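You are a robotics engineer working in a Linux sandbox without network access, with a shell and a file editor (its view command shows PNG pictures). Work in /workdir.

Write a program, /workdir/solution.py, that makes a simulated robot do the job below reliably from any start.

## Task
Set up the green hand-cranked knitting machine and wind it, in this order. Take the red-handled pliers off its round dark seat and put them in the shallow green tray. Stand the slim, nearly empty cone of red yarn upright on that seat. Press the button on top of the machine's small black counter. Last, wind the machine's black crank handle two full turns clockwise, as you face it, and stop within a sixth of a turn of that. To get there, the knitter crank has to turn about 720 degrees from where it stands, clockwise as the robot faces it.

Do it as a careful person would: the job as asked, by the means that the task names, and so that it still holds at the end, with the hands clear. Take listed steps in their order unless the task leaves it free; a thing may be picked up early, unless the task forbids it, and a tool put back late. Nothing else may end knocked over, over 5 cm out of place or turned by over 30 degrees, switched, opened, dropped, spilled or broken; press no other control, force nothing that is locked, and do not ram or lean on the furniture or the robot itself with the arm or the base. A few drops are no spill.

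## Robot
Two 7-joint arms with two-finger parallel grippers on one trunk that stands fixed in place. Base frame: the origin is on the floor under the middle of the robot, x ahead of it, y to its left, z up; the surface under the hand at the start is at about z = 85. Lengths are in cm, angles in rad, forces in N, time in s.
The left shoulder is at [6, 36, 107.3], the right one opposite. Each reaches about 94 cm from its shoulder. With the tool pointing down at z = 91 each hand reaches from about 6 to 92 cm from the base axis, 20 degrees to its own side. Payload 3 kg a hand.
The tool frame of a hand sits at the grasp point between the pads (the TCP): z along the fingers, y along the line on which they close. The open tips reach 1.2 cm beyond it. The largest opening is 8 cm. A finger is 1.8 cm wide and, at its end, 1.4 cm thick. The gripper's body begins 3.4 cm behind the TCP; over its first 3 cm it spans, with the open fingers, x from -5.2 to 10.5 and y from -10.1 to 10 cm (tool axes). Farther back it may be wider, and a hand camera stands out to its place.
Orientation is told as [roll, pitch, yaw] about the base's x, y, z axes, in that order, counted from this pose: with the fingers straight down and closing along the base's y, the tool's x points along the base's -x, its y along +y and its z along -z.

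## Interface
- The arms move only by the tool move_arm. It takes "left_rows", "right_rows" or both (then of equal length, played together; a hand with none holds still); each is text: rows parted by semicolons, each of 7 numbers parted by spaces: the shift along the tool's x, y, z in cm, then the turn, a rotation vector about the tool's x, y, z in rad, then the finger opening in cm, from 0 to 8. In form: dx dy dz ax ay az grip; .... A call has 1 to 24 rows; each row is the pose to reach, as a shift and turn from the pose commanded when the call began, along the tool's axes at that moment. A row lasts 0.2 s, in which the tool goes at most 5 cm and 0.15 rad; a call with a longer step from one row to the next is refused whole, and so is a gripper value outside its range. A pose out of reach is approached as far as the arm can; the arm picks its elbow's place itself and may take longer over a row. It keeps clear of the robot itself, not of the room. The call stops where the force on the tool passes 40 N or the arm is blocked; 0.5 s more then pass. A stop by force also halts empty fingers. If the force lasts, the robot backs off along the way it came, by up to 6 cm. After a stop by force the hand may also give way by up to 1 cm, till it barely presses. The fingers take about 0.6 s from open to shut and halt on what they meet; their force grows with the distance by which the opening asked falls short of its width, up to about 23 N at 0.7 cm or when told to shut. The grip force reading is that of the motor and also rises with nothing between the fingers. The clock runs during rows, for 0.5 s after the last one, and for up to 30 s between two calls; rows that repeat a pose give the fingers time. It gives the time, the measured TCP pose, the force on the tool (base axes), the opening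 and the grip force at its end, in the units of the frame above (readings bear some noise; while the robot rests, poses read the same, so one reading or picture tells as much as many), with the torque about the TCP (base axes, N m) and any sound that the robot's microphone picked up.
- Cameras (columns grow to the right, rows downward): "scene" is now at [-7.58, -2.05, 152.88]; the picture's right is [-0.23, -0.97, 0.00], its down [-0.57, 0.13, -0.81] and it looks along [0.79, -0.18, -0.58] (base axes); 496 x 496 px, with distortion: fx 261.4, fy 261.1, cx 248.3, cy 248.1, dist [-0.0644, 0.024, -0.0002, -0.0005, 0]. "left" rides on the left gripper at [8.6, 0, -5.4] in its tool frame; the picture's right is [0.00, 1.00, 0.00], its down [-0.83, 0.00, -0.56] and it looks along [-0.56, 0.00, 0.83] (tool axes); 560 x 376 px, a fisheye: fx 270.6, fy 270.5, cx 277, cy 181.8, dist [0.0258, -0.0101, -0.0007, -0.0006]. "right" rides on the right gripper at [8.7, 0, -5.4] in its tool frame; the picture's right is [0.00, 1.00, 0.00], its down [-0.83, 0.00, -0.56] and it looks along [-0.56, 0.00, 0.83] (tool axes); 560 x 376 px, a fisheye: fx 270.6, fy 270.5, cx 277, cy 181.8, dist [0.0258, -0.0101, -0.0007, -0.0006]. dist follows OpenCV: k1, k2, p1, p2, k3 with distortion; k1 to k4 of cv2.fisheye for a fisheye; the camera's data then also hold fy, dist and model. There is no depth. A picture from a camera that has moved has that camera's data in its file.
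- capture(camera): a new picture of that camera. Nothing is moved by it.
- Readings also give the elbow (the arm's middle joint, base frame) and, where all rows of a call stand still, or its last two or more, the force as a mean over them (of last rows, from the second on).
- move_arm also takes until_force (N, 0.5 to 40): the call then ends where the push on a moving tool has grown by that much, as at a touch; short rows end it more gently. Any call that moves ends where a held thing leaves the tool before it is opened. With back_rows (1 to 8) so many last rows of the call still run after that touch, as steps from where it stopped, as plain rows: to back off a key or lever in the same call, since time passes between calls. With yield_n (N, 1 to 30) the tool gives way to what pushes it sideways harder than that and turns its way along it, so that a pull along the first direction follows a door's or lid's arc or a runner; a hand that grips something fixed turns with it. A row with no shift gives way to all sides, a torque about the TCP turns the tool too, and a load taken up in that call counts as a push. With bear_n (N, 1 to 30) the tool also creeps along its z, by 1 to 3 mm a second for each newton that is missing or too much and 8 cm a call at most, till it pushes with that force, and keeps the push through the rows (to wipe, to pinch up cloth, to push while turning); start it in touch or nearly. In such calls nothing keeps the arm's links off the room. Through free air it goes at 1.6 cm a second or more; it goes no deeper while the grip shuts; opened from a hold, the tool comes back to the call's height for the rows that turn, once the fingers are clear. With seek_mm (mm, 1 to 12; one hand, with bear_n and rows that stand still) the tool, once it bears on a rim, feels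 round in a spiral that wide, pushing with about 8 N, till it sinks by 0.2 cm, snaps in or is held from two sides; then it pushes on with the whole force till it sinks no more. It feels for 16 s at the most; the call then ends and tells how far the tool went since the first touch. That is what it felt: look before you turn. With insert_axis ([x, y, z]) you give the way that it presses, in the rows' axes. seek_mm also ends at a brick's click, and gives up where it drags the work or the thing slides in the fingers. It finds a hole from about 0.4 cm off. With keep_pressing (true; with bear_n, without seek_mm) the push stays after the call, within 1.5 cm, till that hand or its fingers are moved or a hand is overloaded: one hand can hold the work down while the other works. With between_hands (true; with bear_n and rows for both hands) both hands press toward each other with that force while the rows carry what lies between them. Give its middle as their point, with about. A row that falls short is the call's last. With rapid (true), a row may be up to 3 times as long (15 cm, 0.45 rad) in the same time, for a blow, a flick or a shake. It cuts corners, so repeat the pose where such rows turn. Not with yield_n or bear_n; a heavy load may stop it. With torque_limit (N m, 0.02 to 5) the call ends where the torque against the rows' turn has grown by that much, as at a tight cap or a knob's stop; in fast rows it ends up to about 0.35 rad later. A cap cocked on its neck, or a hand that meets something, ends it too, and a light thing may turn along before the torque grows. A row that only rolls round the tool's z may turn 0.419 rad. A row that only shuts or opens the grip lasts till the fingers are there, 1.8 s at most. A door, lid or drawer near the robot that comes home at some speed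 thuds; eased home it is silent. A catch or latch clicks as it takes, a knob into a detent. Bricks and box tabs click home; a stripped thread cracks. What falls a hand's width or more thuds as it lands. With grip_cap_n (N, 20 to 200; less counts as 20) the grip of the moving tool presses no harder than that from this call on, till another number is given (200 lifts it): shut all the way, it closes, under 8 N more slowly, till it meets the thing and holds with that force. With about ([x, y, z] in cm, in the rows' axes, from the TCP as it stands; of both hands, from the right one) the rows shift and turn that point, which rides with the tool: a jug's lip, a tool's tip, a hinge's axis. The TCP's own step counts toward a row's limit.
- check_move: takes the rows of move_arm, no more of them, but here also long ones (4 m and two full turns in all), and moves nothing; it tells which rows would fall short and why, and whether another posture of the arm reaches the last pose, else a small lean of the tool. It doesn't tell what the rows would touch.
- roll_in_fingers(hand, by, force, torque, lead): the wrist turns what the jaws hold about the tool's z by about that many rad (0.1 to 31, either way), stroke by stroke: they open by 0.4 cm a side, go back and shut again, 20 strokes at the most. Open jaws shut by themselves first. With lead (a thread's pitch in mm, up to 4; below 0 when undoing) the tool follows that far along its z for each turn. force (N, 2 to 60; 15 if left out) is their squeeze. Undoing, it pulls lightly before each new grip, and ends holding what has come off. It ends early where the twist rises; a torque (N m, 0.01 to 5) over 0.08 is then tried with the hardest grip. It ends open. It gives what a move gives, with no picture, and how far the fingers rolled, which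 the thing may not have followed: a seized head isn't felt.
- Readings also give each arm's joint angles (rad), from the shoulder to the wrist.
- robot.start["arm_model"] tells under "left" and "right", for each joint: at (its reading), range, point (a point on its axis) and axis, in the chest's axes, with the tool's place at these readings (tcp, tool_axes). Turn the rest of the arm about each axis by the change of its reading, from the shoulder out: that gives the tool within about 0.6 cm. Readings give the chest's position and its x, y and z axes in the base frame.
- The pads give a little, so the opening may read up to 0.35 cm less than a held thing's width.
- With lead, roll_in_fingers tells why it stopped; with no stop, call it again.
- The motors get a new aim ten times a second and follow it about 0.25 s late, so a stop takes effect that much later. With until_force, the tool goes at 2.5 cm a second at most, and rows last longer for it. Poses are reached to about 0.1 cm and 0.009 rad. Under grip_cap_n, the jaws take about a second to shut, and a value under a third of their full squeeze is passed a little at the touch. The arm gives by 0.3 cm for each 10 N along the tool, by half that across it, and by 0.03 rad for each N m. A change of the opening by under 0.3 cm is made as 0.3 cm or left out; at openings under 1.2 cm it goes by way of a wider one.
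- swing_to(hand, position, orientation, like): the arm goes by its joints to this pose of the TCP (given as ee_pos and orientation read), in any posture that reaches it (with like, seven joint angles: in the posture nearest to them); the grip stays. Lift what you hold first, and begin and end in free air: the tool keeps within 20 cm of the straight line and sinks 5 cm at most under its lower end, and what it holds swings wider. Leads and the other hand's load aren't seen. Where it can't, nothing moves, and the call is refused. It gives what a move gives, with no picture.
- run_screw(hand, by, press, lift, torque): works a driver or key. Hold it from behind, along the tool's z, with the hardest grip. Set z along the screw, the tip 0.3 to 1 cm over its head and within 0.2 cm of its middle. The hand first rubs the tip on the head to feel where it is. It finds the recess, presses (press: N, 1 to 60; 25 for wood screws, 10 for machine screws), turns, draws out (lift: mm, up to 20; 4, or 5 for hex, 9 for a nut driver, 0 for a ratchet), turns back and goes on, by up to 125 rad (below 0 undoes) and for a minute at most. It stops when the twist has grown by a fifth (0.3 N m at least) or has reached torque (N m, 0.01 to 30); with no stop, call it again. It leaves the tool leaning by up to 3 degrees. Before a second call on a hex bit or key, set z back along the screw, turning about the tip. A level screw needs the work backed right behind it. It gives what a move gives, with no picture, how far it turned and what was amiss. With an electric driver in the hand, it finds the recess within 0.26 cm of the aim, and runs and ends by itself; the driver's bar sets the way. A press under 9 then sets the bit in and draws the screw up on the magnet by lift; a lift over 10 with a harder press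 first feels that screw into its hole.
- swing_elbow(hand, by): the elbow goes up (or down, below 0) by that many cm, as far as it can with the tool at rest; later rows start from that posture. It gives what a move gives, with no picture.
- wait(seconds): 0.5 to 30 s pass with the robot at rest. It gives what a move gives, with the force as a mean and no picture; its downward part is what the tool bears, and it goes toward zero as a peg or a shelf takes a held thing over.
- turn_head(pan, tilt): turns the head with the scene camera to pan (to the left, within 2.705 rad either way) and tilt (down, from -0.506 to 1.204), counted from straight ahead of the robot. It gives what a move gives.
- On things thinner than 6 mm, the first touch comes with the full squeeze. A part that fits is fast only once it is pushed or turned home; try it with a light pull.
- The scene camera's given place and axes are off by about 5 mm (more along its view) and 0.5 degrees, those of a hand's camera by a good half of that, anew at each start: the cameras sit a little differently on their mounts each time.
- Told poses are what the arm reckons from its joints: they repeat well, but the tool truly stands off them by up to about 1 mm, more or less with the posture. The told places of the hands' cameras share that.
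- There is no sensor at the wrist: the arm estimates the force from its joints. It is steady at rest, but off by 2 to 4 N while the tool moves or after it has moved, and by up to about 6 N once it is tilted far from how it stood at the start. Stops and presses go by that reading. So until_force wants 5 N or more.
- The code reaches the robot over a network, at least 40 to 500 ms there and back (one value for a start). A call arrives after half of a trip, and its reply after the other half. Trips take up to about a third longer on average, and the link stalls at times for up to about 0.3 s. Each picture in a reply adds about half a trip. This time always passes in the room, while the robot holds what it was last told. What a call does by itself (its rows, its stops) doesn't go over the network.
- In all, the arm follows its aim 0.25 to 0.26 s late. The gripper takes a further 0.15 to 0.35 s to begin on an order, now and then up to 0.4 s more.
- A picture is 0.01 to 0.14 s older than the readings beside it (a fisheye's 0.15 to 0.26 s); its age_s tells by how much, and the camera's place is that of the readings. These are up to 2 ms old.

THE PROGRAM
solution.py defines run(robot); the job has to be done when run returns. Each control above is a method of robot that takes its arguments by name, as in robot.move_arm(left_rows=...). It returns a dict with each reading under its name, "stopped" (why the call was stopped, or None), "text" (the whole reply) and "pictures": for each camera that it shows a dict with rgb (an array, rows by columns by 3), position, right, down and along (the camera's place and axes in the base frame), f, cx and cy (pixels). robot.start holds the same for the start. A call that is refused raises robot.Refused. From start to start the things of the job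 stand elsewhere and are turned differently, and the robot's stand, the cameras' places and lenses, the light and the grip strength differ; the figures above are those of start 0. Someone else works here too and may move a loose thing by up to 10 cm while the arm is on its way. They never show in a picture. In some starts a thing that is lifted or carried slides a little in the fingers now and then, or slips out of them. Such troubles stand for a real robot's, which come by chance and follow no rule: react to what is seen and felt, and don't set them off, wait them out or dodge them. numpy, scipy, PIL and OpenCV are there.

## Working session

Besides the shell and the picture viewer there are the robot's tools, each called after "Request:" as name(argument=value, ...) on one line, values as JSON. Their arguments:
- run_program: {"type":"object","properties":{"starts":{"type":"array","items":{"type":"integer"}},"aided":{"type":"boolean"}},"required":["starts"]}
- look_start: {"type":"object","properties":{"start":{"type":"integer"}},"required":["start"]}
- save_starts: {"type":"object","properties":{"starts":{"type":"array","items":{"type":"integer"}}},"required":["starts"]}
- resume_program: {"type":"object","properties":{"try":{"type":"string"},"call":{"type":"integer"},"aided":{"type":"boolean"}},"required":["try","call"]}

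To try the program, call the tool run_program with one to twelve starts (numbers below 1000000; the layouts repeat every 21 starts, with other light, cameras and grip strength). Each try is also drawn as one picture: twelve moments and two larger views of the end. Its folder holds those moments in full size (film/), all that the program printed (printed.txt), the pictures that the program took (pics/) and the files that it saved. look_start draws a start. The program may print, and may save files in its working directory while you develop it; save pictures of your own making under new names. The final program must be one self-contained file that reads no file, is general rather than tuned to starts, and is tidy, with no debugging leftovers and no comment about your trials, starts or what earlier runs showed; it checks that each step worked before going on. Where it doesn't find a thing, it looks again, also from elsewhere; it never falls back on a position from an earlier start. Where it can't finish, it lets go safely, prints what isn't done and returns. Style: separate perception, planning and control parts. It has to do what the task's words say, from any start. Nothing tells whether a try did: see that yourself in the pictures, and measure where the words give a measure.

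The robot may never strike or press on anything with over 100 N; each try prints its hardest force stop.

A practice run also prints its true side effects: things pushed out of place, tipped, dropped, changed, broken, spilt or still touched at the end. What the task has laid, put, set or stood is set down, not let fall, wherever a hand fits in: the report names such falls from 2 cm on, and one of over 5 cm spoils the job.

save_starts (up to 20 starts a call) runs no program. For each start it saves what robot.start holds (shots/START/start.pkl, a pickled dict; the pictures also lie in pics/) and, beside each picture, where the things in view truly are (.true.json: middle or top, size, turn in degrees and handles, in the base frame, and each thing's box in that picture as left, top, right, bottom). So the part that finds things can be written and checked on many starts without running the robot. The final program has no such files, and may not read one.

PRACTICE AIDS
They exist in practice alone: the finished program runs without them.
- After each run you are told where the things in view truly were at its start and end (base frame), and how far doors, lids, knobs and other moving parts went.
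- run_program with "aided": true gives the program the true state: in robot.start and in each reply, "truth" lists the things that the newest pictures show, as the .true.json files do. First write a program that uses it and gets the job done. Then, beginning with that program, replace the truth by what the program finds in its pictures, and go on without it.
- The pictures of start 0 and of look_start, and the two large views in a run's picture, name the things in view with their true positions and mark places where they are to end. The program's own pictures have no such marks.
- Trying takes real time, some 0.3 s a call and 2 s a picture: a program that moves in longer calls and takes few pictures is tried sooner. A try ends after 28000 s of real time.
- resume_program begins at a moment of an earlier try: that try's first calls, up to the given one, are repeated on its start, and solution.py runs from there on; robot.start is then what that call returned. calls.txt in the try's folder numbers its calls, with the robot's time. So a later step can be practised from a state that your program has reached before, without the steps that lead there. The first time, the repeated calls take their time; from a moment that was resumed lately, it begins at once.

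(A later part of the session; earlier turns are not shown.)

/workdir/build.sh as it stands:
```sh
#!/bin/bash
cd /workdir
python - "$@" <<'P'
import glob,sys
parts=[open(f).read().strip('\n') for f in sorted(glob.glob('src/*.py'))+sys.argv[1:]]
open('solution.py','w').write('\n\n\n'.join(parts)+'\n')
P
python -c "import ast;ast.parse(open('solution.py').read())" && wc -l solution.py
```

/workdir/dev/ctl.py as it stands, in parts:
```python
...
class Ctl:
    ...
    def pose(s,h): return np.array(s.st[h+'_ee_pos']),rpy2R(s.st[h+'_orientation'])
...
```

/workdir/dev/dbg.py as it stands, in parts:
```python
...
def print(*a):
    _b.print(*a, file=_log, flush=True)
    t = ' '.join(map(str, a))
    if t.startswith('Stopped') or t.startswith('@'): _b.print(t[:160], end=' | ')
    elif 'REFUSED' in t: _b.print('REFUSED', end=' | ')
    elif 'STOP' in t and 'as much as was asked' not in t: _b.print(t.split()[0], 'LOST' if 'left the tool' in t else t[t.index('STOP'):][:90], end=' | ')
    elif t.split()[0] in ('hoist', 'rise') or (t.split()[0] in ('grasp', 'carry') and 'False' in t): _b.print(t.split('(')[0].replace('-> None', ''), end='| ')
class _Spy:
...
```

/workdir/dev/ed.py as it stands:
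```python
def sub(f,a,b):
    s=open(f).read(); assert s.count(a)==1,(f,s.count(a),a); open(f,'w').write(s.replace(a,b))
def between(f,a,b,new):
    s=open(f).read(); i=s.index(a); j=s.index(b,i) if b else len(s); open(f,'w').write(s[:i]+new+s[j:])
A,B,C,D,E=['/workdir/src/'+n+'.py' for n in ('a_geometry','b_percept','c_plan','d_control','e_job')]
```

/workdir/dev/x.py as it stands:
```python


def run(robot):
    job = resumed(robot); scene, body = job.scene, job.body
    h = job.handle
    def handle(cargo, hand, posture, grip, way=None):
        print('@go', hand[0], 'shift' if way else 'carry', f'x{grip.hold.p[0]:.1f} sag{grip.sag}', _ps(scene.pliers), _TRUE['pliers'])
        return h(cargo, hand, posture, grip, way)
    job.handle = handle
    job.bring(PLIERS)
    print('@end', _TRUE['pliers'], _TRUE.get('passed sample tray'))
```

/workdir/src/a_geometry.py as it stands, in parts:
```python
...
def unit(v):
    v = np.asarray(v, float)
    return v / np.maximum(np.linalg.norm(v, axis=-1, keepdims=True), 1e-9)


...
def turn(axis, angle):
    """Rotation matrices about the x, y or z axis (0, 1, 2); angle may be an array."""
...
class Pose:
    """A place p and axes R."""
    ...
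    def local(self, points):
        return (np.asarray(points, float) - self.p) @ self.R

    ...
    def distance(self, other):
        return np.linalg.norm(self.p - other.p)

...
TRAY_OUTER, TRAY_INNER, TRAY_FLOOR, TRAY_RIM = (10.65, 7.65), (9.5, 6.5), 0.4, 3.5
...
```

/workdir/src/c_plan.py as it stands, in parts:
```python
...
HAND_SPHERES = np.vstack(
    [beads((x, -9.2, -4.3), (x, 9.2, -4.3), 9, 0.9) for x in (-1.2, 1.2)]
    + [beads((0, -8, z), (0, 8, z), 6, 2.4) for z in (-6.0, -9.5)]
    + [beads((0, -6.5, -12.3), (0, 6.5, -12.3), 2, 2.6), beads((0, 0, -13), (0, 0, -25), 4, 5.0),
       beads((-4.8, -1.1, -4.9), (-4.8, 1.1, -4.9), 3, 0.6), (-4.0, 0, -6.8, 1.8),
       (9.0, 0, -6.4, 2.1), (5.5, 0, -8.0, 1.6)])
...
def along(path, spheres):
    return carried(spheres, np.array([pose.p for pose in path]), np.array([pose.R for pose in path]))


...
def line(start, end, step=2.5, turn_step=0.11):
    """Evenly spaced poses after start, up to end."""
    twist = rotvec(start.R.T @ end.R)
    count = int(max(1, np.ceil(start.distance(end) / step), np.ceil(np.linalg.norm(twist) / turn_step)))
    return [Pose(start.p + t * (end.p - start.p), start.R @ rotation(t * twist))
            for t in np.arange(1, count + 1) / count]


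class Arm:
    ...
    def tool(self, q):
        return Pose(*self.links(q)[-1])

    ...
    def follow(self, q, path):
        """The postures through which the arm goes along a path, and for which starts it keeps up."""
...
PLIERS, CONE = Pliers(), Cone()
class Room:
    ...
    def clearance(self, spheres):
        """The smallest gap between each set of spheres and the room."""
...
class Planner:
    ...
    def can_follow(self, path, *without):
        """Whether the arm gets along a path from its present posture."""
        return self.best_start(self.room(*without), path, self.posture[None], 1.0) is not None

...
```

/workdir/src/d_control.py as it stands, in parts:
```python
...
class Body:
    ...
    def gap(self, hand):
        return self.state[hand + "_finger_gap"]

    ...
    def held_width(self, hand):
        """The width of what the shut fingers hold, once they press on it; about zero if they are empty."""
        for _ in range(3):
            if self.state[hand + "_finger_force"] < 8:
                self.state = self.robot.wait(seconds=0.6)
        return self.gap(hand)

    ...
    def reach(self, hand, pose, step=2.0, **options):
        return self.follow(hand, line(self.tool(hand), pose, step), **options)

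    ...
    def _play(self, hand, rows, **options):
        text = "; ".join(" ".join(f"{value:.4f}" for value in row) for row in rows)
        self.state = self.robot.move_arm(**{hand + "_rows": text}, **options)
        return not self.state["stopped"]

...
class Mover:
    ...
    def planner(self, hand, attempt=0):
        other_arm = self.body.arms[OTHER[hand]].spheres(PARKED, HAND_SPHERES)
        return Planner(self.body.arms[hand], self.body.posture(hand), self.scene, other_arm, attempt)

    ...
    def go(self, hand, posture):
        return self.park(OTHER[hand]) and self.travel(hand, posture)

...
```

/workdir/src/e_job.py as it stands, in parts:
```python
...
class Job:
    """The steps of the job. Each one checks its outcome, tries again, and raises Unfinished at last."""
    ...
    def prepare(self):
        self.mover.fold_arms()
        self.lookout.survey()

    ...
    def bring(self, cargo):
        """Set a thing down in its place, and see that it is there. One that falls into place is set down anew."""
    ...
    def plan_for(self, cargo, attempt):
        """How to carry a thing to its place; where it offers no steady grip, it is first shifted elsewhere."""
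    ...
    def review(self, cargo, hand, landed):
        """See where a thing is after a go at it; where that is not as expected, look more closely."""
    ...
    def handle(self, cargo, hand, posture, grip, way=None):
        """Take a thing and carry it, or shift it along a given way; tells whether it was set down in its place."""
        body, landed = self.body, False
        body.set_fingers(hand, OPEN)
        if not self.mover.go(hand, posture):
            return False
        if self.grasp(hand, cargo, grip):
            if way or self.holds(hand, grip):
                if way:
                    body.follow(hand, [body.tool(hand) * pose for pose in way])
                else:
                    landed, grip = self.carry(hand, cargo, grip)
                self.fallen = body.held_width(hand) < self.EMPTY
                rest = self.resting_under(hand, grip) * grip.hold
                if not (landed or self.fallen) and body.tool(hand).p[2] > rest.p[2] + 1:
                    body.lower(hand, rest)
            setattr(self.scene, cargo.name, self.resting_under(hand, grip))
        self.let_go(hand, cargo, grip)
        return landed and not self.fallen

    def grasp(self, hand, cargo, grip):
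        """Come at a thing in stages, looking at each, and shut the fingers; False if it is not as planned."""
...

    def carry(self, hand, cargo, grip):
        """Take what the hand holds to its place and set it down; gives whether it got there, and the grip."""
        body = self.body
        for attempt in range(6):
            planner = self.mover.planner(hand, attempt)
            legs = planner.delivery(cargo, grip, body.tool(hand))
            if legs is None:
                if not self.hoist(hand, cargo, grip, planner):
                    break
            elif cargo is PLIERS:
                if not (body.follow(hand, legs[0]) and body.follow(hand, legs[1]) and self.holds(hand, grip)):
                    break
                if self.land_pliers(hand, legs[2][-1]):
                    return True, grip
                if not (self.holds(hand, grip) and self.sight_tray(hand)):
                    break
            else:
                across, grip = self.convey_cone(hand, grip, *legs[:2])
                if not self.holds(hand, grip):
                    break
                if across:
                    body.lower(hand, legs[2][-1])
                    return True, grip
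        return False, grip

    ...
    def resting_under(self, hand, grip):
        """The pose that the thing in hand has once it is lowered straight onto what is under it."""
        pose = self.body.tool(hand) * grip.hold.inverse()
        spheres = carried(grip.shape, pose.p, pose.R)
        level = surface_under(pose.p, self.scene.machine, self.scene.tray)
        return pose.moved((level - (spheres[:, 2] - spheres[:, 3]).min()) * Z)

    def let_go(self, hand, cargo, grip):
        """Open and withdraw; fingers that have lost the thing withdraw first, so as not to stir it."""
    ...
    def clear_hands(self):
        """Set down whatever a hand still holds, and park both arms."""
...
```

Request:
resume_program(try="021_start110", call=55, aided=true)

```text
start 110: the program ran to its end; ended at 269 s after 110 calls; force stops 0; side effects: passed tray was pushed out of place; picture: runs/028_start110/film.png
truly, at the start (base frame, cm): pliers middle [81.7, -5.3, 87.9], turned -127.0 degrees; passed sample tray top [43.6, 32.7, 85.4], turned 122.0 degrees; nearly empty cone middle [60.4, -5.2, 93.7], turned 12.0 degrees; knitter supply seat top [81.0, -5.0, 87.1], turned -90.0 degrees; knitter zero button middle [69.0, -18.5, 91.6], slid to -0.0 (shut 0.0, open 0.4); knitter crank middle [62.8, -32.0, 99.0], turned to 0.0 degrees (shut 0.0, open 360.0); knitter cam ring middle [82.0, -32.1, 110.3], turned to 0.0 degrees (shut 0.0, open 360.0); passed sample tray middle [43.6, 32.7, 86.7], turned 122.0 degrees; hand winder platter middle [68.0, 45.5, 98.7], turned to 0.0 degrees (shut 0.0, open 360.0); hand winder crank middle [56.7, 45.5, 90.2], turned to 0.0 degrees (shut 0.0, open 360.0); wax ring middle [39.0, -5.1, 85.8], turned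 90.0 degrees
truly, at the end (base frame, cm): pliers middle [37.9, 32.0, 86.2], turned -49.0 degrees; passed sample tray top [37.7, 32.8, 85.4], turned 103.0 degrees; nearly empty cone middle [60.4, -5.2, 93.7], turned 12.0 degrees; knitter supply seat top [81.0, -5.0, 87.1], turned -90.0 degrees; knitter zero button middle [69.0, -18.5, 91.6], slid to -0.0 (shut 0.0, open 0.4); knitter crank middle [62.8, -32.0, 99.0], turned to 0.0 degrees (shut 0.0, open 360.0); passed sample tray middle [37.7, 32.8, 86.7], turned 103.0 degrees; hand winder crank middle [56.7, 45.5, 90.2], turned to 0.0 degrees (shut 0.0, open 360.0); wax ring middle [39.0, -5.1, 85.8], turned 90.0 degrees
truly, parts that move: knitter zero button slides from 0 (shut) to 4 (open) mm: -0 at the start, -0 to -0 on the way, -0 at the end; knitter crank turns from 0 (shut) to 360 (open) degrees: 0 at the start, 0 to 0 on the way, 0 at the end; knitter cam ring turns from 0 (shut) to 360 (open) degrees: 0 at the start, 0 to 0 on the way, 0 at the end; hand winder platter turns from 0 (shut) to 360 (open) degrees: 0 at the start, 0 to 0 on the way, 0 at the end; hand winder crank turns from 0 (shut) to 360 (open) degrees: 0 at the start, 0 to 0 on the way, 0 at the end; guides drawer slides from 0 (shut) to 360 (open) mm: 0 at the start, 0 to 0 on the way, 0 at the end
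@go r shift x6.3 sag0.0 [57.48 22.29 87.02] rpy [-44.  12. -68.] ([57.0, 22.1, 87.6], -66.0, 41) | grasp right pliers  -> False | @go l shift x6.3 sag0.0 [57.39 22.23 86.87] rpy [-36.  11. -69.] ([57.0, 22.1, 87.6], -66.0, 41) | #48 LOST | @go l shift x6.5 sag0.0 [56.09 21.84 87.22] rpy [-47.   6. -67.] ([55.7, 21.6, 87.6], -65.0, 45) | #71 LOST | @go r carry x0.2 sag0.0 [53.75 20.86 85.8 ] rpy [  0.   0. -62.] ([53.1, 20.7, 85.8], -61.0, 1) | @end ([37.9, 32.0, 86.2], -49.0, 1) ([37.7, 32.8, 86.7], 103.0, 0) |
```

Request:
resume_program(try="021_start110", call=39, aided=true)

```text
start 110: the program ran to its end; ended at 175 s after 70 calls; force stops 0; side effects: none; picture: runs/029_start110/film.png
truly, at the start (base frame, cm): pliers middle [81.7, -5.3, 87.9], turned -127.0 degrees; passed sample tray top [43.6, 32.7, 85.4], turned 122.0 degrees; nearly empty cone middle [60.4, -5.2, 93.7], turned 12.0 degrees; knitter supply seat top [81.0, -5.0, 87.1], turned -90.0 degrees; knitter zero button middle [69.0, -18.5, 91.6], slid to -0.0 (shut 0.0, open 0.4); knitter crank middle [62.8, -32.0, 99.0], turned to 0.0 degrees (shut 0.0, open 360.0); knitter cam ring middle [82.0, -32.1, 110.3], turned to 0.0 degrees (shut 0.0, open 360.0); passed sample tray middle [43.6, 32.7, 86.7], turned 122.0 degrees; hand winder platter middle [68.0, 45.5, 98.7], turned to 0.0 degrees (shut 0.0, open 360.0); hand winder crank middle [56.7, 45.5, 90.2], turned to 0.0 degrees (shut 0.0, open 360.0); wax ring middle [39.0, -5.1, 85.8], turned 90.0 degrees
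truly, at the end (base frame, cm): pliers middle [44.2, 32.3, 86.2], turned -29.0 degrees; passed sample tray top [43.7, 33.0, 85.4], turned 123.0 degrees; nearly empty cone middle [60.4, -5.2, 93.7], turned 12.0 degrees; knitter supply seat top [81.0, -5.0, 87.1], turned -90.0 degrees; knitter zero button middle [69.0, -18.5, 91.6], slid to -0.0 (shut 0.0, open 0.4); knitter crank middle [62.8, -32.0, 99.0], turned to 0.0 degrees (shut 0.0, open 360.0); passed sample tray middle [43.7, 33.0, 86.7], turned 123.0 degrees; hand winder crank middle [56.7, 45.5, 90.2], turned to 0.0 degrees (shut 0.0, open 360.0); wax ring middle [39.0, -5.1, 85.8], turned 90.0 degrees
truly, parts that move: knitter zero button slides from 0 (shut) to 4 (open) mm: -0 at the start, -0 to -0 on the way, -0 at the end; knitter crank turns from 0 (shut) to 360 (open) degrees: 0 at the start, 0 to 0 on the way, 0 at the end; knitter cam ring turns from 0 (shut) to 360 (open) degrees: 0 at the start, 0 to 0 on the way, 0 at the end; hand winder platter turns from 0 (shut) to 360 (open) degrees: 0 at the start, 0 to 0 on the way, 0 at the end; hand winder crank turns from 0 (shut) to 360 (open) degrees: 0 at the start, 0 to 0 on the way, 0 at the end; guides drawer slides from 0 (shut) to 360 (open) mm: 0 at the start, 0 to 0 on the way, 0 at the end
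@go l shift x6.4 sag0.0 [58.47 22.72 86.98] rpy [ -7.   9. -68.] ([57.5, 22.3, 87.7], -63.0, 18) | @go l carry x0.2 sag0.0 [58.55 14.86 85.8 ] rpy [   0.    0. -107.] ([58.0, 15.5, 85.8], -106.0, 1) | @end ([44.2, 32.3, 86.2], -29.0, 1) ([43.7, 33.0, 86.7], 123.0, 0) |
```

```bash
cd /workdir && cut -c1-200 runs/028_start110/log.txt | sed -n '/@go r shift/,/@go r carry/p' | grep -v -E "swing_to|^search|spot tray"
```

```text
@go r shift x6.3 sag0.0 [57.48 22.29 87.02] rpy [-44.  12. -68.] ([57.0, 22.1, 87.6], -66.0, 41)
   #31 move_arm r n=1 t=140.2 p=[59.86, 16.36, 98.29] o=[0.0, -0.003, -1.194] F=[0.4, 0.8, 0.7] gap=7.98/0.2
   #32 capture right
spot pliers False [57.35 22.36 87.13] rpy [-35.  12. -69.] spread 0.03
grasp right pliers  -> False (0.7s)
   #33 move_arm r n=6 t=143.5 p=[59.88, 16.39, 110.41] o=[0.001, -0.002, -1.194] F=[0.2, 0.2, 0.8] gap=7.98/0.2
let_go right pliers  -> None (0.0s)
   #34 capture right
spot pliers True [57.39 22.23 86.87] rpy [-36.  11. -69.] spread 0.04
   #38 capture left
best_plan  1 -> ('left', array([-0.49,  0.22,  0.85,  2.09, -0.36,  1.07, -0.65]), ['grip [0.2  0.   0.65] op 8.0 w 4.9']) (0.8s)
best_plan  1 -> ('left', array([-1.53, -0.73,  1.72,  2.03,  0.82,  1.14,  1.75]), ['grip [ 6.35 -0.46  0.62] op 8.0 w 2.4', 'list']) (1.0s)
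@go l shift x6.3 sag0.0 [57.39 22.23 86.87] rpy [-36.  11. -69.] ([57.0, 22.1, 87.6], -66.0, 41)
   #41 move_arm l n=1 t=159.0 p=[59.73, 16.28, 98.42] o=[-0.002, 0.002, 1.938] F=[-0.5, -0.7, 0.0] gap=8.01/0.1
   #42 capture left
spot pliers True [57.54 22.78 86.87] rpy [-36.  11. -69.] spread 0.04
   #43 move_arm l n=5 t=160.8 p=[59.78, 16.82, 90.39] o=[0.009, -0.003, 1.937] F=[-0.5, -0.5, 1.5] gap=8.01/0.0
   #44 capture left
spot pliers True [57.39 22.98 86.87] rpy [-36.  11. -69.] spread 0.06
   #45 move_arm l n=11 t=163.8 p=[59.68, 17.0, 86.39] o=[0.0, 0.0, 1.937] F=[0.4, -0.3, 0.8] gap=8.01/0.0
   #46 move_arm l n=18 t=169.3 p=[59.65, 16.97, 86.42] o=[-0.009, 0.003, 1.937] F=[0.1, 0.0, 1.5] gap=2.34/14.8
   #47 move_arm l n=2 t=170.5 p=[59.72, 16.96, 86.43] o=[-0.009, 0.003, 1.941] F=[-1.9, 0.3, 1.6] gap=2.27/42.0
grasp left pliers  -> True (0.1s)
   #48 move_arm l n=19 t=171.6 p=[59.67, 16.95, 89.03] o=[-0.003, 0.003, 1.93] F=[0.3, -0.7, -3.4] gap=0.91/45.0 STOP stopped in row 3 (left hand): the held thing left the tool; the commanded pose is 
   #49 move_arm l n=2 t=172.7 p=[59.69, 16.96, 88.52] o=[-0.003, 0.003, 1.93] F=[0.4, -0.2, 0.3] gap=0.91/45.4 STOP stopped in row 2 (left hand): the force on the tool changed by as much as was asked;
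   #50 move_arm l n=17 t=173.9 p=[59.7, 16.95, 88.5] o=[-0.004, 0.0, 1.93] F=[0.3, -0.1, 1.0] gap=0.91/44.8 STOP stopped in row 3 (left hand): the force on the tool changed by as much as was asked; th
   #51 move_arm l n=2 t=175.3 p=[59.69, 16.94, 88.51] o=[-0.004, -0.001, 1.93] F=[0.0, -0.2, 0.6] gap=3.88/0.1
   #52 move_arm l n=6 t=177.1 p=[59.61, 16.97, 100.48] o=[-0.004, 0.0, 1.93] F=[0.9, -0.3, -0.4] gap=3.88/0.0
   #53 move_arm l n=2 t=178.5 p=[59.64, 17.08, 100.47] o=[0.0, 0.005, 1.932] F=[0.6, -0.1, 0.5] gap=7.98/0.1
let_go left pliers  -> None (0.0s)
   #54 capture left
      true pliers [55.7, 21.6, 87.6] -65.0 45
      true passed sample tray [42.7, 32.9, 86.7] 120.0 0
spot pliers False [55.64 22.96 85.8 ] rpy [  0.   0. -66.] spread 0.00
   #56 capture left
   #58 capture left
spot pliers False None spread 0.00
   #60 capture left
spot pliers False None spread 0.00
   #62 capture left
spot pliers True [56.09 21.84 87.22] rpy [-47.   6. -67.] spread 0.03
best_plan  2 -> ('left', array([-0.79,  0.18,  1.13,  2.19, -0.3 ,  0.97, -0.65]), ['grip [0.2  0.   0.51] op 8.0 w 4.9']) (0.8s)
best_plan  2 -> ('left', array([-1.49, -0.7 ,  1.7 ,  2.06,  0.79,  1.12,  1.81]), ['grip [ 6.5 -0.   0. ] op 8.0 w 2.4', 'list']) (1.1s)
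@go l shift x6.5 sag0.0 [56.09 21.84 87.22] rpy [-47.   6. -67.] ([55.7, 21.6, 87.6], -65.0, 45)
   #64 move_arm l n=1 t=198.6 p=[58.71, 15.84, 98.44] o=[-0.003, 0.0, 1.978] F=[0.3, -0.6, 0.6] gap=7.98/0.0
   #65 capture left
spot pliers True [56.11 21.8  87.22] rpy [-47.   6. -68.] spread 0.03
   #66 move_arm l n=4 t=200.2 p=[58.45, 15.84, 90.53] o=[0.0, -0.004, 1.955] F=[0.9, 0.2, -0.1] gap=7.98/0.0
   #67 capture left
spot pliers True [55.98 22.11 87.22] rpy [-47.   6. -69.] spread 0.01
   #68 move_arm l n=12 t=203.3 p=[58.38, 16.07, 86.56] o=[0.0, -0.004, 1.937] F=[-0.2, 0.3, 0.9] gap=7.98/0.2
   #69 move_arm l n=18 t=207.9 p=[58.34, 16.07, 86.61] o=[0.0, -0.002, 1.939] F=[-1.0, 0.3, 2.6] gap=2.34/13.9
   #70 move_arm l n=2 t=209.1 p=[58.33, 16.07, 86.61] o=[0.0, 0.003, 1.939] F=[-1.0, -0.2, 3.1] gap=2.27/41.6
grasp left pliers  -> True (0.1s)
   #71 move_arm l n=19 t=210.1 p=[58.31, 16.14, 89.25] o=[-0.002, 0.004, 1.941] F=[-0.3, 1.4, -2.9] gap=0.91/45.0 STOP stopped in row 3 (left hand): the held thing left the tool; the commanded pose is
   #72 move_arm l n=3 t=211.3 p=[58.32, 16.04, 88.8] o=[0.0, 0.0, 1.941] F=[0.4, -0.4, -1.2] gap=0.91/45.4 STOP stopped in row 2 (left hand): the force on the tool changed by as much as was asked; the
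   #73 move_arm l n=20 t=212.6 p=[58.36, 16.05, 88.73] o=[0.002, -0.003, 1.943] F=[0.4, -0.3, 2.6] gap=0.91/45.0 STOP stopped in row 3 (left hand): the force on the tool changed by as much as was aske
   #74 move_arm l n=2 t=214.2 p=[58.33, 16.1, 88.73] o=[-0.004, 0.005, 1.942] F=[-0.5, -1.5, 1.6] gap=3.88/0.1
   #75 move_arm l n=6 t=215.9 p=[58.25, 16.08, 100.72] o=[-0.004, 0.005, 1.941] F=[0.8, -1.3, -1.3] gap=3.88/0.1
   #76 move_arm l n=2 t=217.6 p=[58.26, 16.1, 100.7] o=[-0.004, 0.005, 1.941] F=[0.8, -1.5, -1.0] gap=8.01/0.1
let_go left pliers  -> None (0.0s)
   #77 capture left
      true pliers [53.1, 20.7, 85.8] -61.0 1
      true passed sample tray [37.7, 32.8, 86.7] 103.0 0
spot pliers False [53.91 21.02 85.8 ] rpy [  0.   0. -61.] spread 0.02
   #79 capture left
   #81 capture left
spot pliers True [53.75 20.86 85.8 ] rpy [  0.   0. -62.] spread 0.01
best_plan  3 -> ('right', array([ 0.85,  0.7 ,  0.03,  1.26, -0.02,  1.18, -1.19]), ['grip [0.2 0.  0.6] op 8.0 w 4.9']) (0.8s)
@go r carry x0.2 sag0.0 [53.75 20.86 85.8 ] rpy [  0.   0. -62.] ([53.1, 20.7, 85.8], -61.0, 1)
```

```bash
cd /workdir && cat > /tmp/e.py <<'EOF'
exec(open('dev/ed.py').read())
sub(E,"                    body.follow(hand, [body.tool(hand) * pose for pose in way])\n","                    self.tow(hand, [body.tool(hand) * pose for pose in way])\n")
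sub(E,'''    def carry(self, hand, cargo, grip):
''','''    def tow(self, hand, path):
        """Take a pinched thing along a path; go on if it only rolls onto its narrow side between the fingers."""
        body = self.body
        width = body.gap(hand)
        if not body.follow(hand, path) and self.EMPTY < body.held_width(hand) < width - 0.5:
            body.follow(hand, path[np.argmin([pose.distance(body.tool(hand)) for pose in path]):])

    def carry(self, hand, cargo, grip):
''')
EOF
python3 /tmp/e.py && cat > dev/rim.py <<'EOF'


# ---- development only: recovery drill for pliers dropped near the tray's rim ----
def run(robot):
    job = Job(_Spy(robot)); body, scene = job.body, job.scene
    rng = np.random.default_rng(int(abs(robot.start['pictures']['scene']['f']) * 1000) + int(robot.start['pictures']['scene']['rgb'].sum()))
    count = []; h = job.handle
    def handle(cargo, hand, posture, grip, way=None):
        count.append(('S' if way else 'C') + f'{grip.hold.p[0]:.0f}' + (f'~{grip.sag:.0f}' if grip.sag else '')); print('go', count[-1], _TRUE['pliers'])
        return h(cargo, hand, posture, grip, way)
    job.handle = handle
    job.prepare(); job.bring(PLIERS)
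    for k in range(4):
        plan = job.plan_for(PLIERS, 1)
        if plan is None: print('@no re-pick'); break
        hand, posture, grip = plan
        job.mover.go(hand, posture)
        if not job.grasp(hand, PLIERS, grip): job.let_go(hand, PLIERS, grip); job.review(PLIERS, hand, False); continue
        top = body.tool(hand).moved(4.9 * Z); body.reach(hand, top)
        room = job.mover.planner(hand).room('pliers')
        for _ in range(300):
            way = turn(2, rng.uniform(-0.7, 0.7)) @ unit((scene.machine.p - top.p) * (1, 1, 0))
            end = Pose(top.p + rng.uniform(4, 17) * way, turn(2, rng.uniform(-0.9, 0.9)) @ top.R)
            path = line(top, end) + [end.moved(2 * way)] + [end.moved(-2 * way * i) for i in (1, 2)]
            over = np.abs(scene.tray.local(along([end], grip.load)[0][:, :3])[:, :2]) < TRAY_INNER
            if 0.1 < over.all(1).mean() < 0.75 and room.clearance(along(path, np.vstack([grip.load, HAND_SPHERES]))).min() > 0.7 and job.mover.planner(hand).can_follow(path, 'pliers'): break
        else: print('@no drop site'); end = top
        t_before = _TRUE['passed sample tray']
        body.reach(hand, end.moved(2 * way)); o = body.tool(hand)
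        body._play(hand, [(*o.local(o.p - way * d + up * Z), 0, 0, 0, g) for d, up, g in ((1.5, 0, 6.5), (3, 0, 6.5), (4.5, 1, 6.5), (5, 4, 6.5), (5, 6, 0), (5, 6, 0), (5, 6, 0))])
        body.held_width(hand); scene.pliers = job.resting_under(hand, grip); job.let_go(hand, PLIERS, grip)
        count[:] = []; n = body.robot.n
        def moved(a, b): return f'{np.linalg.norm(np.subtract(a[0], b[0])):.1f}/{abs(a[1] - b[1]):.0f}'
        try:
            job.review(PLIERS, hand, False); tr, t_drop = _TRUE['pliers'], _TRUE['passed sample tray']
            print(f'@n{n} at {scene.tray.local(tr[0]).round(0)} t{tr[2]} tray {moved(t_before, t_drop)}')
            job.plan_for = lambda c, a: Job.plan_for(job, c, a + 1)
            job.bring(PLIERS)
            print(f'@ok {" ".join(count)} t{_TRUE["pliers"][2]} tray {moved(t_drop, _TRUE["passed sample tray"])}')
        except Unfinished as e:
            print(f'@FAIL {" ".join(count)} {e}'); break
    job.clear_hands()
EOF
./build.sh dev/dbg.py dev/res.py dev/x.py
```

```text
2171 solution.py
```

Request:
resume_program(try="021_start110", call=55, aided=true)

```text
start 110: the program ran to its end; ended at 220 s after 83 calls; force stops 0; side effects: none; picture: runs/030_start110/film.png
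truly, at the start (base frame, cm): pliers middle [81.7, -5.3, 87.9], turned -127.0 degrees; passed sample tray top [43.6, 32.7, 85.4], turned 122.0 degrees; nearly empty cone middle [60.4, -5.2, 93.7], turned 12.0 degrees; knitter supply seat top [81.0, -5.0, 87.1], turned -90.0 degrees; knitter zero button middle [69.0, -18.5, 91.6], slid to -0.0 (shut 0.0, open 0.4); knitter crank middle [62.8, -32.0, 99.0], turned to 0.0 degrees (shut 0.0, open 360.0); knitter cam ring middle [82.0, -32.1, 110.3], turned to 0.0 degrees (shut 0.0, open 360.0); passed sample tray middle [43.6, 32.7, 86.7], turned 122.0 degrees; hand winder platter middle [68.0, 45.5, 98.7], turned to 0.0 degrees (shut 0.0, open 360.0); hand winder crank middle [56.7, 45.5, 90.2], turned to 0.0 degrees (shut 0.0, open 360.0); wax ring middle [39.0, -5.1, 85.8], turned 90.0 degrees
truly, at the end (base frame, cm): pliers middle [41.6, 31.2, 86.2], turned -88.0 degrees; passed sample tray top [43.2, 32.3, 85.4], turned 119.0 degrees; nearly empty cone middle [60.4, -5.2, 93.7], turned 12.0 degrees; knitter supply seat top [81.0, -5.0, 87.1], turned -90.0 degrees; knitter zero button middle [69.0, -18.5, 91.6], slid to -0.0 (shut 0.0, open 0.4); knitter crank middle [62.8, -32.0, 99.0], turned to 0.0 degrees (shut 0.0, open 360.0); passed sample tray middle [43.2, 32.3, 86.7], turned 119.0 degrees; hand winder crank middle [56.7, 45.5, 90.2], turned to 0.0 degrees (shut 0.0, open 360.0); wax ring middle [39.0, -5.1, 85.8], turned 90.0 degrees
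truly, parts that move: knitter zero button slides from 0 (shut) to 4 (open) mm: -0 at the start, -0 to -0 on the way, -0 at the end; knitter crank turns from 0 (shut) to 360 (open) degrees: 0 at the start, 0 to 0 on the way, 0 at the end; knitter cam ring turns from 0 (shut) to 360 (open) degrees: 0 at the start, 0 to 0 on the way, 0 at the end; hand winder platter turns from 0 (shut) to 360 (open) degrees: 0 at the start, 0 to 0 on the way, 0 at the end; hand winder crank turns from 0 (shut) to 360 (open) degrees: 0 at the start, 0 to 0 on the way, 0 at the end; guides drawer slides from 0 (shut) to 360 (open) mm: 0 at the start, 0 to 0 on the way, 0 at the end
@go r shift x6.3 sag0.0 [57.46 22.23 86.85] rpy [-30.  12. -68.] ([57.0, 22.1, 87.6], -66.0, 41) | grasp right pliers  -> False | @go l shift x6.3 sag0.0 [57.36 22.26 87.08] rpy [-34.  13. -69.] ([57.0, 22.1, 87.6], -66.0, 41) | #48 LOST | @go l carry x0.2 sag0.0 [55.4  14.06 85.8 ] rpy [   0.    0. -108.] ([54.8, 14.5, 85.8], -107.0, 1) | @end ([41.6, 31.2, 86.2], -88.0, 1) ([43.2, 32.3, 86.7], 119.0, 0) |
```

```bash
cd /workdir && ./build.sh dev/dbg.py dev/rim.py && (timeout 3000 python3 dev/pl7.py $(seq 0 20) > /tmp/pl7.txt 2>&1 &)
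```

```text
2192 solution.py
```

Request:
run_program(starts=[2,6,8,13,16,20], aided=true)

```text
start 2: the program ran to its end; ended at 616 s after 333 calls; force stops 0; side effects: none; picture: runs/031_start2/film.png
truly, at the start (base frame, cm): pliers middle [84.8, 24.3, 87.9], turned 117.0 degrees; passed sample tray top [49.2, 65.3, 85.4], turned -10.0 degrees; nearly empty cone middle [60.4, 23.7, 93.7], turned -39.0 degrees; knitter supply seat top [86.0, 25.0, 87.1], turned -90.0 degrees; knitter zero button middle [74.0, 11.5, 91.6], slid to -0.0 (shut 0.0, open 0.4); knitter crank middle [67.8, -2.0, 99.0], turned to 0.0 degrees (shut 0.0, open 360.0); wax ring middle [44.0, 22.8, 85.8], turned 90.0 degrees; passed sample tray middle [49.2, 65.3, 86.7], turned -10.0 degrees; knitter cam ring middle [87.0, -2.1, 110.3], turned to 0.0 degrees (shut 0.0, open 360.0)
truly, at the end (base frame, cm): pliers middle [48.1, 64.8, 86.2], turned -162.0 degrees; passed sample tray top [48.8, 65.0, 85.4], turned -10.0 degrees; nearly empty cone middle [60.4, 23.7, 93.7], turned -39.0 degrees; knitter supply seat top [86.0, 25.0, 87.1], turned -90.0 degrees; knitter zero button middle [74.0, 11.5, 91.6], slid to -0.0 (shut 0.0, open 0.4); knitter crank middle [67.8, -2.0, 99.0], turned to 0.0 degrees (shut 0.0, open 360.0); passed sample tray middle [48.8, 65.0, 86.7], turned -10.0 degrees
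truly, parts that move: knitter zero button slides from 0 (shut) to 4 (open) mm: -0 at the start, -0 to -0 on the way, -0 at the end; knitter crank turns from 0 (shut) to 360 (open) degrees: 0 at the start, 0 to 0 on the way, 0 at the end; knitter cam ring turns from 0 (shut) to 360 (open) degrees: 0 at the start, 0 to 0 on the way, 0 at the end; guides drawer slides from 0 (shut) to 360 (open) mm: 0 at the start, 0 to 0 on the way, 0 at the end; hand winder crank turns from 0 (shut) to 360 (open) degrees: 0 at the start, 0 to 0 on the way, 0 at the end; hand winder platter turns from 0 (shut) to 360 (open) degrees: 0 at the start, 0 to 0 on the way, 0 at the end
@n52 at [-11.   4.   4.] t12 tray 0.1/1 | @ok S6 C0 t1 tray 0.1/1 | @n115 at [-6.  3.  3.] t35 tray 0.2/0 | #153 LOST | @ok S6 S7 C0 t1 tray 0.5/1 | @n200 at [-3.  7.  4.] t2 tray 0.1/1 | grasp right pliers  -> False | @ok S7 S7 C0 t1 tray 0.0/0 | @n280 at [-2.  3.  3.] t15 tray 0.1/0 | @ok S7 C0 t1 tray 0.1/0 |

start 6: the program ran to its end; ended at 164 s after 105 calls; force stops 0; side effects: pliers tipped; pliers was let fall 4 cm into its place; picture: runs/031_start6/film.png
truly, at the start (base frame, cm): pliers middle [79.7, -1.1, 87.9], turned 105.0 degrees; passed sample tray top [46.3, 16.1, 85.4], turned 88.0 degrees; nearly empty cone middle [60.8, -6.8, 93.7], turned 94.0 degrees; knitter supply seat top [81.0, 0.0, 87.1], turned -90.0 degrees; knitter zero button middle [69.0, -13.5, 91.6], slid to -0.0 (shut 0.0, open 0.4); knitter crank middle [62.8, -27.0, 99.0], turned to 0.0 degrees (shut 0.0, open 360.0); knitter cam ring middle [82.0, -27.2, 110.3], turned to 0.0 degrees (shut 0.0, open 360.0); passed sample tray middle [46.3, 16.1, 86.7], turned 88.0 degrees; wax ring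 middle [39.0, -24.8, 85.8], turned 90.0 degrees
truly, at the end (base frame, cm): pliers middle [57.0, 15.9, 86.5], turned 69.0 degrees; passed sample tray top [46.1, 15.9, 85.4], turned 87.0 degrees; nearly empty cone middle [60.8, -6.8, 93.7], turned 94.0 degrees; knitter supply seat top [81.0, 0.0, 87.1], turned -90.0 degrees; knitter zero button middle [69.0, -13.5, 91.6], slid to -0.0 (shut 0.0, open 0.4); knitter crank middle [62.8, -27.0, 99.0], turned to 0.0 degrees (shut 0.0, open 360.0); hand winder crank middle [56.7, 50.5, 90.2], turned to 0.0 degrees (shut 0.0, open 360.0); hand winder platter middle [68.0, 50.5, 98.7], turned to 0.0 degrees (shut 0.0, open 360.0)
truly, parts that move: knitter zero button slides from 0 (shut) to 4 (open) mm: -0 at the start, -0 to -0 on the way, -0 at the end; knitter crank turns from 0 (shut) to 360 (open) degrees: 0 at the start, 0 to 0 on the way, 0 at the end; knitter cam ring turns from 0 (shut) to 360 (open) degrees: 0 at the start, 0 to 0 on the way, 0 at the end; hand winder crank turns from 0 (shut) to 360 (open) degrees: 0 at the start, 0 to 0 on the way, 0 at the end; hand winder platter turns from 0 (shut) to 360 (open) degrees: 0 at the start, 0 to 0 on the way, 0 at the end; guides drawer slides from 0 (shut) to 360 (open) mm: 0 at the start, 0 to 0 on the way, 0 at the end
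#24 LOST | carry left pliers  -> False | @FAIL  the pliers cannot be found |

start 8: the program ran to its end; ended at 445 s after 263 calls; force stops 0; side effects: none; picture: runs/031_start8/film.png
truly, at the start (base frame, cm): pliers middle [78.7, -20.3, 87.9], turned -79.0 degrees; passed sample tray top [43.7, 0.2, 85.4], turned -52.0 degrees; nearly empty cone middle [50.3, -23.1, 93.7], turned -64.0 degrees; knitter supply seat top [81.0, -20.0, 87.1], turned -90.0 degrees; knitter zero button middle [69.0, -33.5, 91.6], slid to -0.0 (shut 0.0, open 0.4); knitter crank middle [62.8, -47.0, 99.0], turned to 0.0 degrees (shut 0.0, open 360.0); wax ring middle [39.0, -32.8, 85.8], turned 90.0 degrees; passed sample tray middle [43.7, 0.2, 86.7], turned -52.0 degrees
truly, at the end (base frame, cm): pliers middle [46.3, 2.1, 86.2], turned -26.0 degrees; passed sample tray top [45.6, 2.8, 85.4], turned -50.0 degrees; nearly empty cone middle [50.3, -23.1, 93.7], turned -64.0 degrees; knitter supply seat top [81.0, -20.0, 87.1], turned -90.0 degrees; knitter zero button middle [69.0, -33.5, 91.6], slid to -0.0 (shut 0.0, open 0.4); knitter crank middle [62.8, -47.0, 99.0], turned to 0.0 degrees (shut 0.0, open 360.0); yarn cone middle [44.0, 72.0, 93.7], turned -99.0 degrees
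truly, parts that move: knitter zero button slides from 0 (shut) to 4 (open) mm: -0 at the start, -0 to -0 on the way, -0 at the end; knitter crank turns from 0 (shut) to 360 (open) degrees: 0 at the start, 0 to 0 on the way, 0 at the end; hand winder platter turns from 0 (shut) to 360 (open) degrees: 0 at the start, 0 to 0 on the way, 0 at the end; hand winder crank turns from 0 (shut) to 360 (open) degrees: 0 at the start, 0 to 0 on the way, 0 at the end; guides drawer slides from 0 (shut) to 360 (open) mm: 0 at the start, 0 to 0 on the way, 0 at the end; knitter cam ring turns from 0 (shut) to 360 (open) degrees: 0 at the start, 0 to 0 on the way, 0 at the end
@n52 at [-7. -1.  3.] t16 tray 0.2/0 | grasp left pliers  -> False | #81 LOST | #102 LOST | carry right pliers  -> False | #162 LOST | carry left pliers  -> False | @ok S7 S7 C-3~12 S7 S6 C0 C0 t1 tray 2.9/4 | @n213 at [-9. -3.  4.] t22 tray 0.3/0 | grasp right pliers  -> False | grasp right pliers  -> False | @ok S6 S7 C-3~12 t1 tray 0.3/2 | @no re-pick |

start 13: the program ran to its end; ended at 75 s after 39 calls; force stops 0; side effects: none; picture: runs/031_start13/film.png
truly, at the start (base frame, cm): pliers middle [80.7, 11.8, 87.9], turned -88.0 degrees; passed sample tray top [44.5, 34.2, 85.4], turned 66.0 degrees; nearly empty cone middle [48.4, -9.0, 93.7], turned -117.0 degrees; knitter supply seat top [81.0, 10.0, 87.1], turned -90.0 degrees; knitter zero button middle [69.0, -3.5, 91.6], slid to -0.0 (shut 0.0, open 0.4); knitter crank middle [62.8, -17.0, 99.0], turned to 0.0 degrees (shut 0.0, open 360.0); passed sample tray middle [44.5, 34.2, 86.7], turned 66.0 degrees; knitter cam ring middle [82.0, -17.1, 110.3], turned to 0.0 degrees (shut 0.0, open 360.0); wax ring middle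 [39.0, -15.1, 85.8], turned 90.0 degrees; hand winder platter middle [68.0, 60.5, 98.7], turned to 0.0 degrees (shut 0.0, open 360.0)
truly, at the end (base frame, cm): pliers middle [44.3, 33.3, 86.2], turned -86.0 degrees; passed sample tray top [44.5, 34.2, 85.4], turned 66.0 degrees; nearly empty cone middle [48.4, -9.0, 93.7], turned -117.0 degrees; knitter supply seat top [81.0, 10.0, 87.1], turned -90.0 degrees; knitter zero button middle [69.0, -3.5, 91.6], slid to -0.0 (shut 0.0, open 0.4); knitter crank middle [62.8, -17.0, 99.0], turned to 0.0 degrees (shut 0.0, open 360.0); hand winder crank middle [56.7, 60.5, 90.2], turned to 0.0 degrees (shut 0.0, open 360.0)
truly, parts that move: knitter zero button slides from 0 (shut) to 4 (open) mm: -0 at the start, -0 to -0 on the way, -0 at the end; knitter crank turns from 0 (shut) to 360 (open) degrees: 0 at the start, 0 to 0 on the way, 0 at the end; knitter cam ring turns from 0 (shut) to 360 (open) degrees: 0 at the start, 0 to 0 on the way, 0 at the end; hand winder platter turns from 0 (shut) to 360 (open) degrees: 0 at the start, 0 to 0 on the way, 0 at the end; hand winder crank turns from 0 (shut) to 360 (open) degrees: 0 at the start, 0 to 0 on the way, 0 at the end; guides drawer slides from 0 (shut) to 360 (open) mm: 0 at the start, 0 to 0 on the way, 0 at the end
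@no re-pick |

start 16: the program ran to its end; ended at 608 s after 351 calls; force stops 1, the hardest at 40 N; side effects: none; picture: runs/031_start16/film.png
truly, at the start (base frame, cm): pliers middle [86.8, -4.9, 87.9], turned 90.0 degrees; passed sample tray top [53.7, 26.3, 85.4], turned 96.0 degrees; nearly empty cone middle [56.7, -13.9, 93.7], turned 72.0 degrees; knitter supply seat top [86.0, -5.0, 87.1], turned -90.0 degrees; knitter zero button middle [74.0, -18.5, 91.6], slid to -0.0 (shut 0.0, open 0.4); knitter crank middle [67.8, -32.0, 99.0], turned to 0.0 degrees (shut 0.0, open 360.0); knitter cam ring middle [87.0, -32.1, 110.3], turned to 0.0 degrees (shut 0.0, open 360.0); wax ring middle [44.0, -6.4, 85.8], turned 90.0 degrees; passed sample tray middle [53.7, 26.3, 86.7], turned 96.0 degrees
truly, at the end (base frame, cm): pliers middle [52.6, 30.0, 86.2], turned 127.0 degrees; passed sample tray top [52.8, 30.1, 85.4], turned 91.0 degrees; nearly empty cone middle [57.2, -14.2, 93.7], turned 75.0 degrees; knitter supply seat top [86.0, -5.0, 87.1], turned -90.0 degrees; knitter zero button middle [74.0, -18.5, 91.6], slid to -0.0 (shut 0.0, open 0.4); knitter crank middle [67.8, -32.0, 99.0], turned to 0.0 degrees (shut 0.0, open 360.0)
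truly, parts that move: knitter zero button slides from 0 (shut) to 4 (open) mm: -0 at the start, -0 to -0 on the way, -0 at the end; knitter crank turns from 0 (shut) to 360 (open) degrees: 0 at the start, 0 to 0 on the way, 0 at the end; knitter cam ring turns from 0 (shut) to 360 (open) degrees: 0 at the start, 0 to 0 on the way, 0 at the end; hand winder crank turns from 0 (shut) to 360 (open) degrees: 0 at the start, 0 to 0 on the way, 0 at the end; guides drawer slides from 0 (shut) to 360 (open) mm: 0 at the start, 0 to 0 on the way, 0 at the end; hand winder platter turns from 0 (shut) to 360 (open) degrees: 0 at the start, 0 to 0 on the way, 0 at the end
#38 LOST | carry left pliers  -> False | #57 STOP stopped in row 1 (left hand): the force on the tool passed its limit at 40 N (the rea | @n78 at [-5. -4.  3.] t25 tray 0.1/0 | grasp right pliers  -> False | #122 LOST | rise right 10  | @ok S7 S7 C0 t1 tray 1.1/4 | @n169 at [-9. -6.  4.] t1 tray 0.2/0 | grasp left pliers  -> False | @ok S6 C0 C0 t1 tray 0.0/0 | @n240 at [-15.   1.   3.] t18 tray 0.8/1 | @ok S6 C0 t1 tray 0.1/1 | @n300 at [-13.  -0.   1.] t1 tray 0.9/3 | grasp left pliers  -> False | grasp left pliers  -> False | @ok S6 S6 C-3~12 t1 tray 1.1/4 |

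start 20: the program ran to its end; ended at 1085 s after 532 calls; force stops 0; side effects: pliers tipped; passed tray was pushed out of place; pliers was dropped, not set down; pliers was let fall 7 cm into its place; picture: runs/031_start20/film.png
truly, at the start (base frame, cm): pliers middle [85.1, 1.8, 87.9], turned -99.0 degrees; passed sample tray top [59.7, 15.2, 85.4], turned -4.0 degrees; nearly empty cone middle [66.4, -13.9, 93.7], turned -36.0 degrees; knitter supply seat top [86.0, 0.0, 87.1], turned -90.0 degrees; knitter zero button middle [74.0, -13.5, 91.6], slid to -0.0 (shut 0.0, open 0.4); knitter crank middle [67.8, -27.0, 99.0], turned to 0.0 degrees (shut 0.0, open 360.0); knitter cam ring middle [87.0, -27.2, 110.3], turned to 0.0 degrees (shut 0.0, open 360.0); passed sample tray middle [59.7, 15.2, 86.7], turned -4.0 degrees; wax ring middle [44.0, -13.5, 85.8], turned 90.0 degrees
truly, at the end (base frame, cm): pliers middle [36.2, 22.6, 86.2], turned -86.0 degrees; passed sample tray top [36.1, 23.5, 85.4], turned -59.0 degrees; nearly empty cone middle [66.4, -13.9, 93.7], turned -36.0 degrees; knitter supply seat top [86.0, 0.0, 87.1], turned -90.0 degrees; knitter zero button middle [74.0, -13.5, 91.6], slid to -0.0 (shut 0.0, open 0.4); knitter crank middle [67.8, -27.0, 99.0], turned to 0.0 degrees (shut 0.0, open 360.0)
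truly, parts that move: knitter zero button slides from 0 (shut) to 4 (open) mm: -0 at the start, -0 to -0 on the way, -0 at the end; knitter crank turns from 0 (shut) to 360 (open) degrees: 0 at the start, 0 to 0 on the way, 0 at the end; knitter cam ring turns from 0 (shut) to 360 (open) degrees: 0 at the start, 0 to 0 on the way, 0 at the end; guides drawer slides from 0 (shut) to 360 (open) mm: 0 at the start, 0 to 0 on the way, 0 at the end; hand winder platter turns from 0 (shut) to 360 (open) degrees: 0 at the start, 0 to 0 on the way, 0 at the end; hand winder crank turns from 0 (shut) to 360 (open) degrees: 0 at the start, 0 to 0 on the way, 0 at the end
@n67 at [-8.  4.  4.] t29 tray 0.1/0 | grasp left pliers  -> False | #135 LOST | #151 LOST | grasp left pliers  -> False | @ok S6 S6 C0~4 S7 S-0~6 S6 C0~4 t179 tray 8.8/67 | @n209 at [-3. -4.  3.] t165 tray 0.2/0 | grasp right pliers  -> False | grasp left pliers  -> False | grasp right pliers  -> False | @ok S6 S7 C-2~4 S7 S7 C-0 t179 tray 14.4/2 | #348 LOST | @n352 at [-0. -1.  1.] t179 tray 0.2/0 | @ok C0 t179 tray 0.3/0 | @n400 at [-3. -8.  3.] t163 tray 0.4/1 | grasp right pliers  -> False | grasp right pliers  -> False | grasp right pliers  -> False | grasp right pliers  -> False | #476 LOST | rise right 10.239999999999995  | rise right 10.269999999999996  | @ok S7 C0 C-2~2 C-4~2 C-3~6 S5 C0 t179 tray 19.3/15 |
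```

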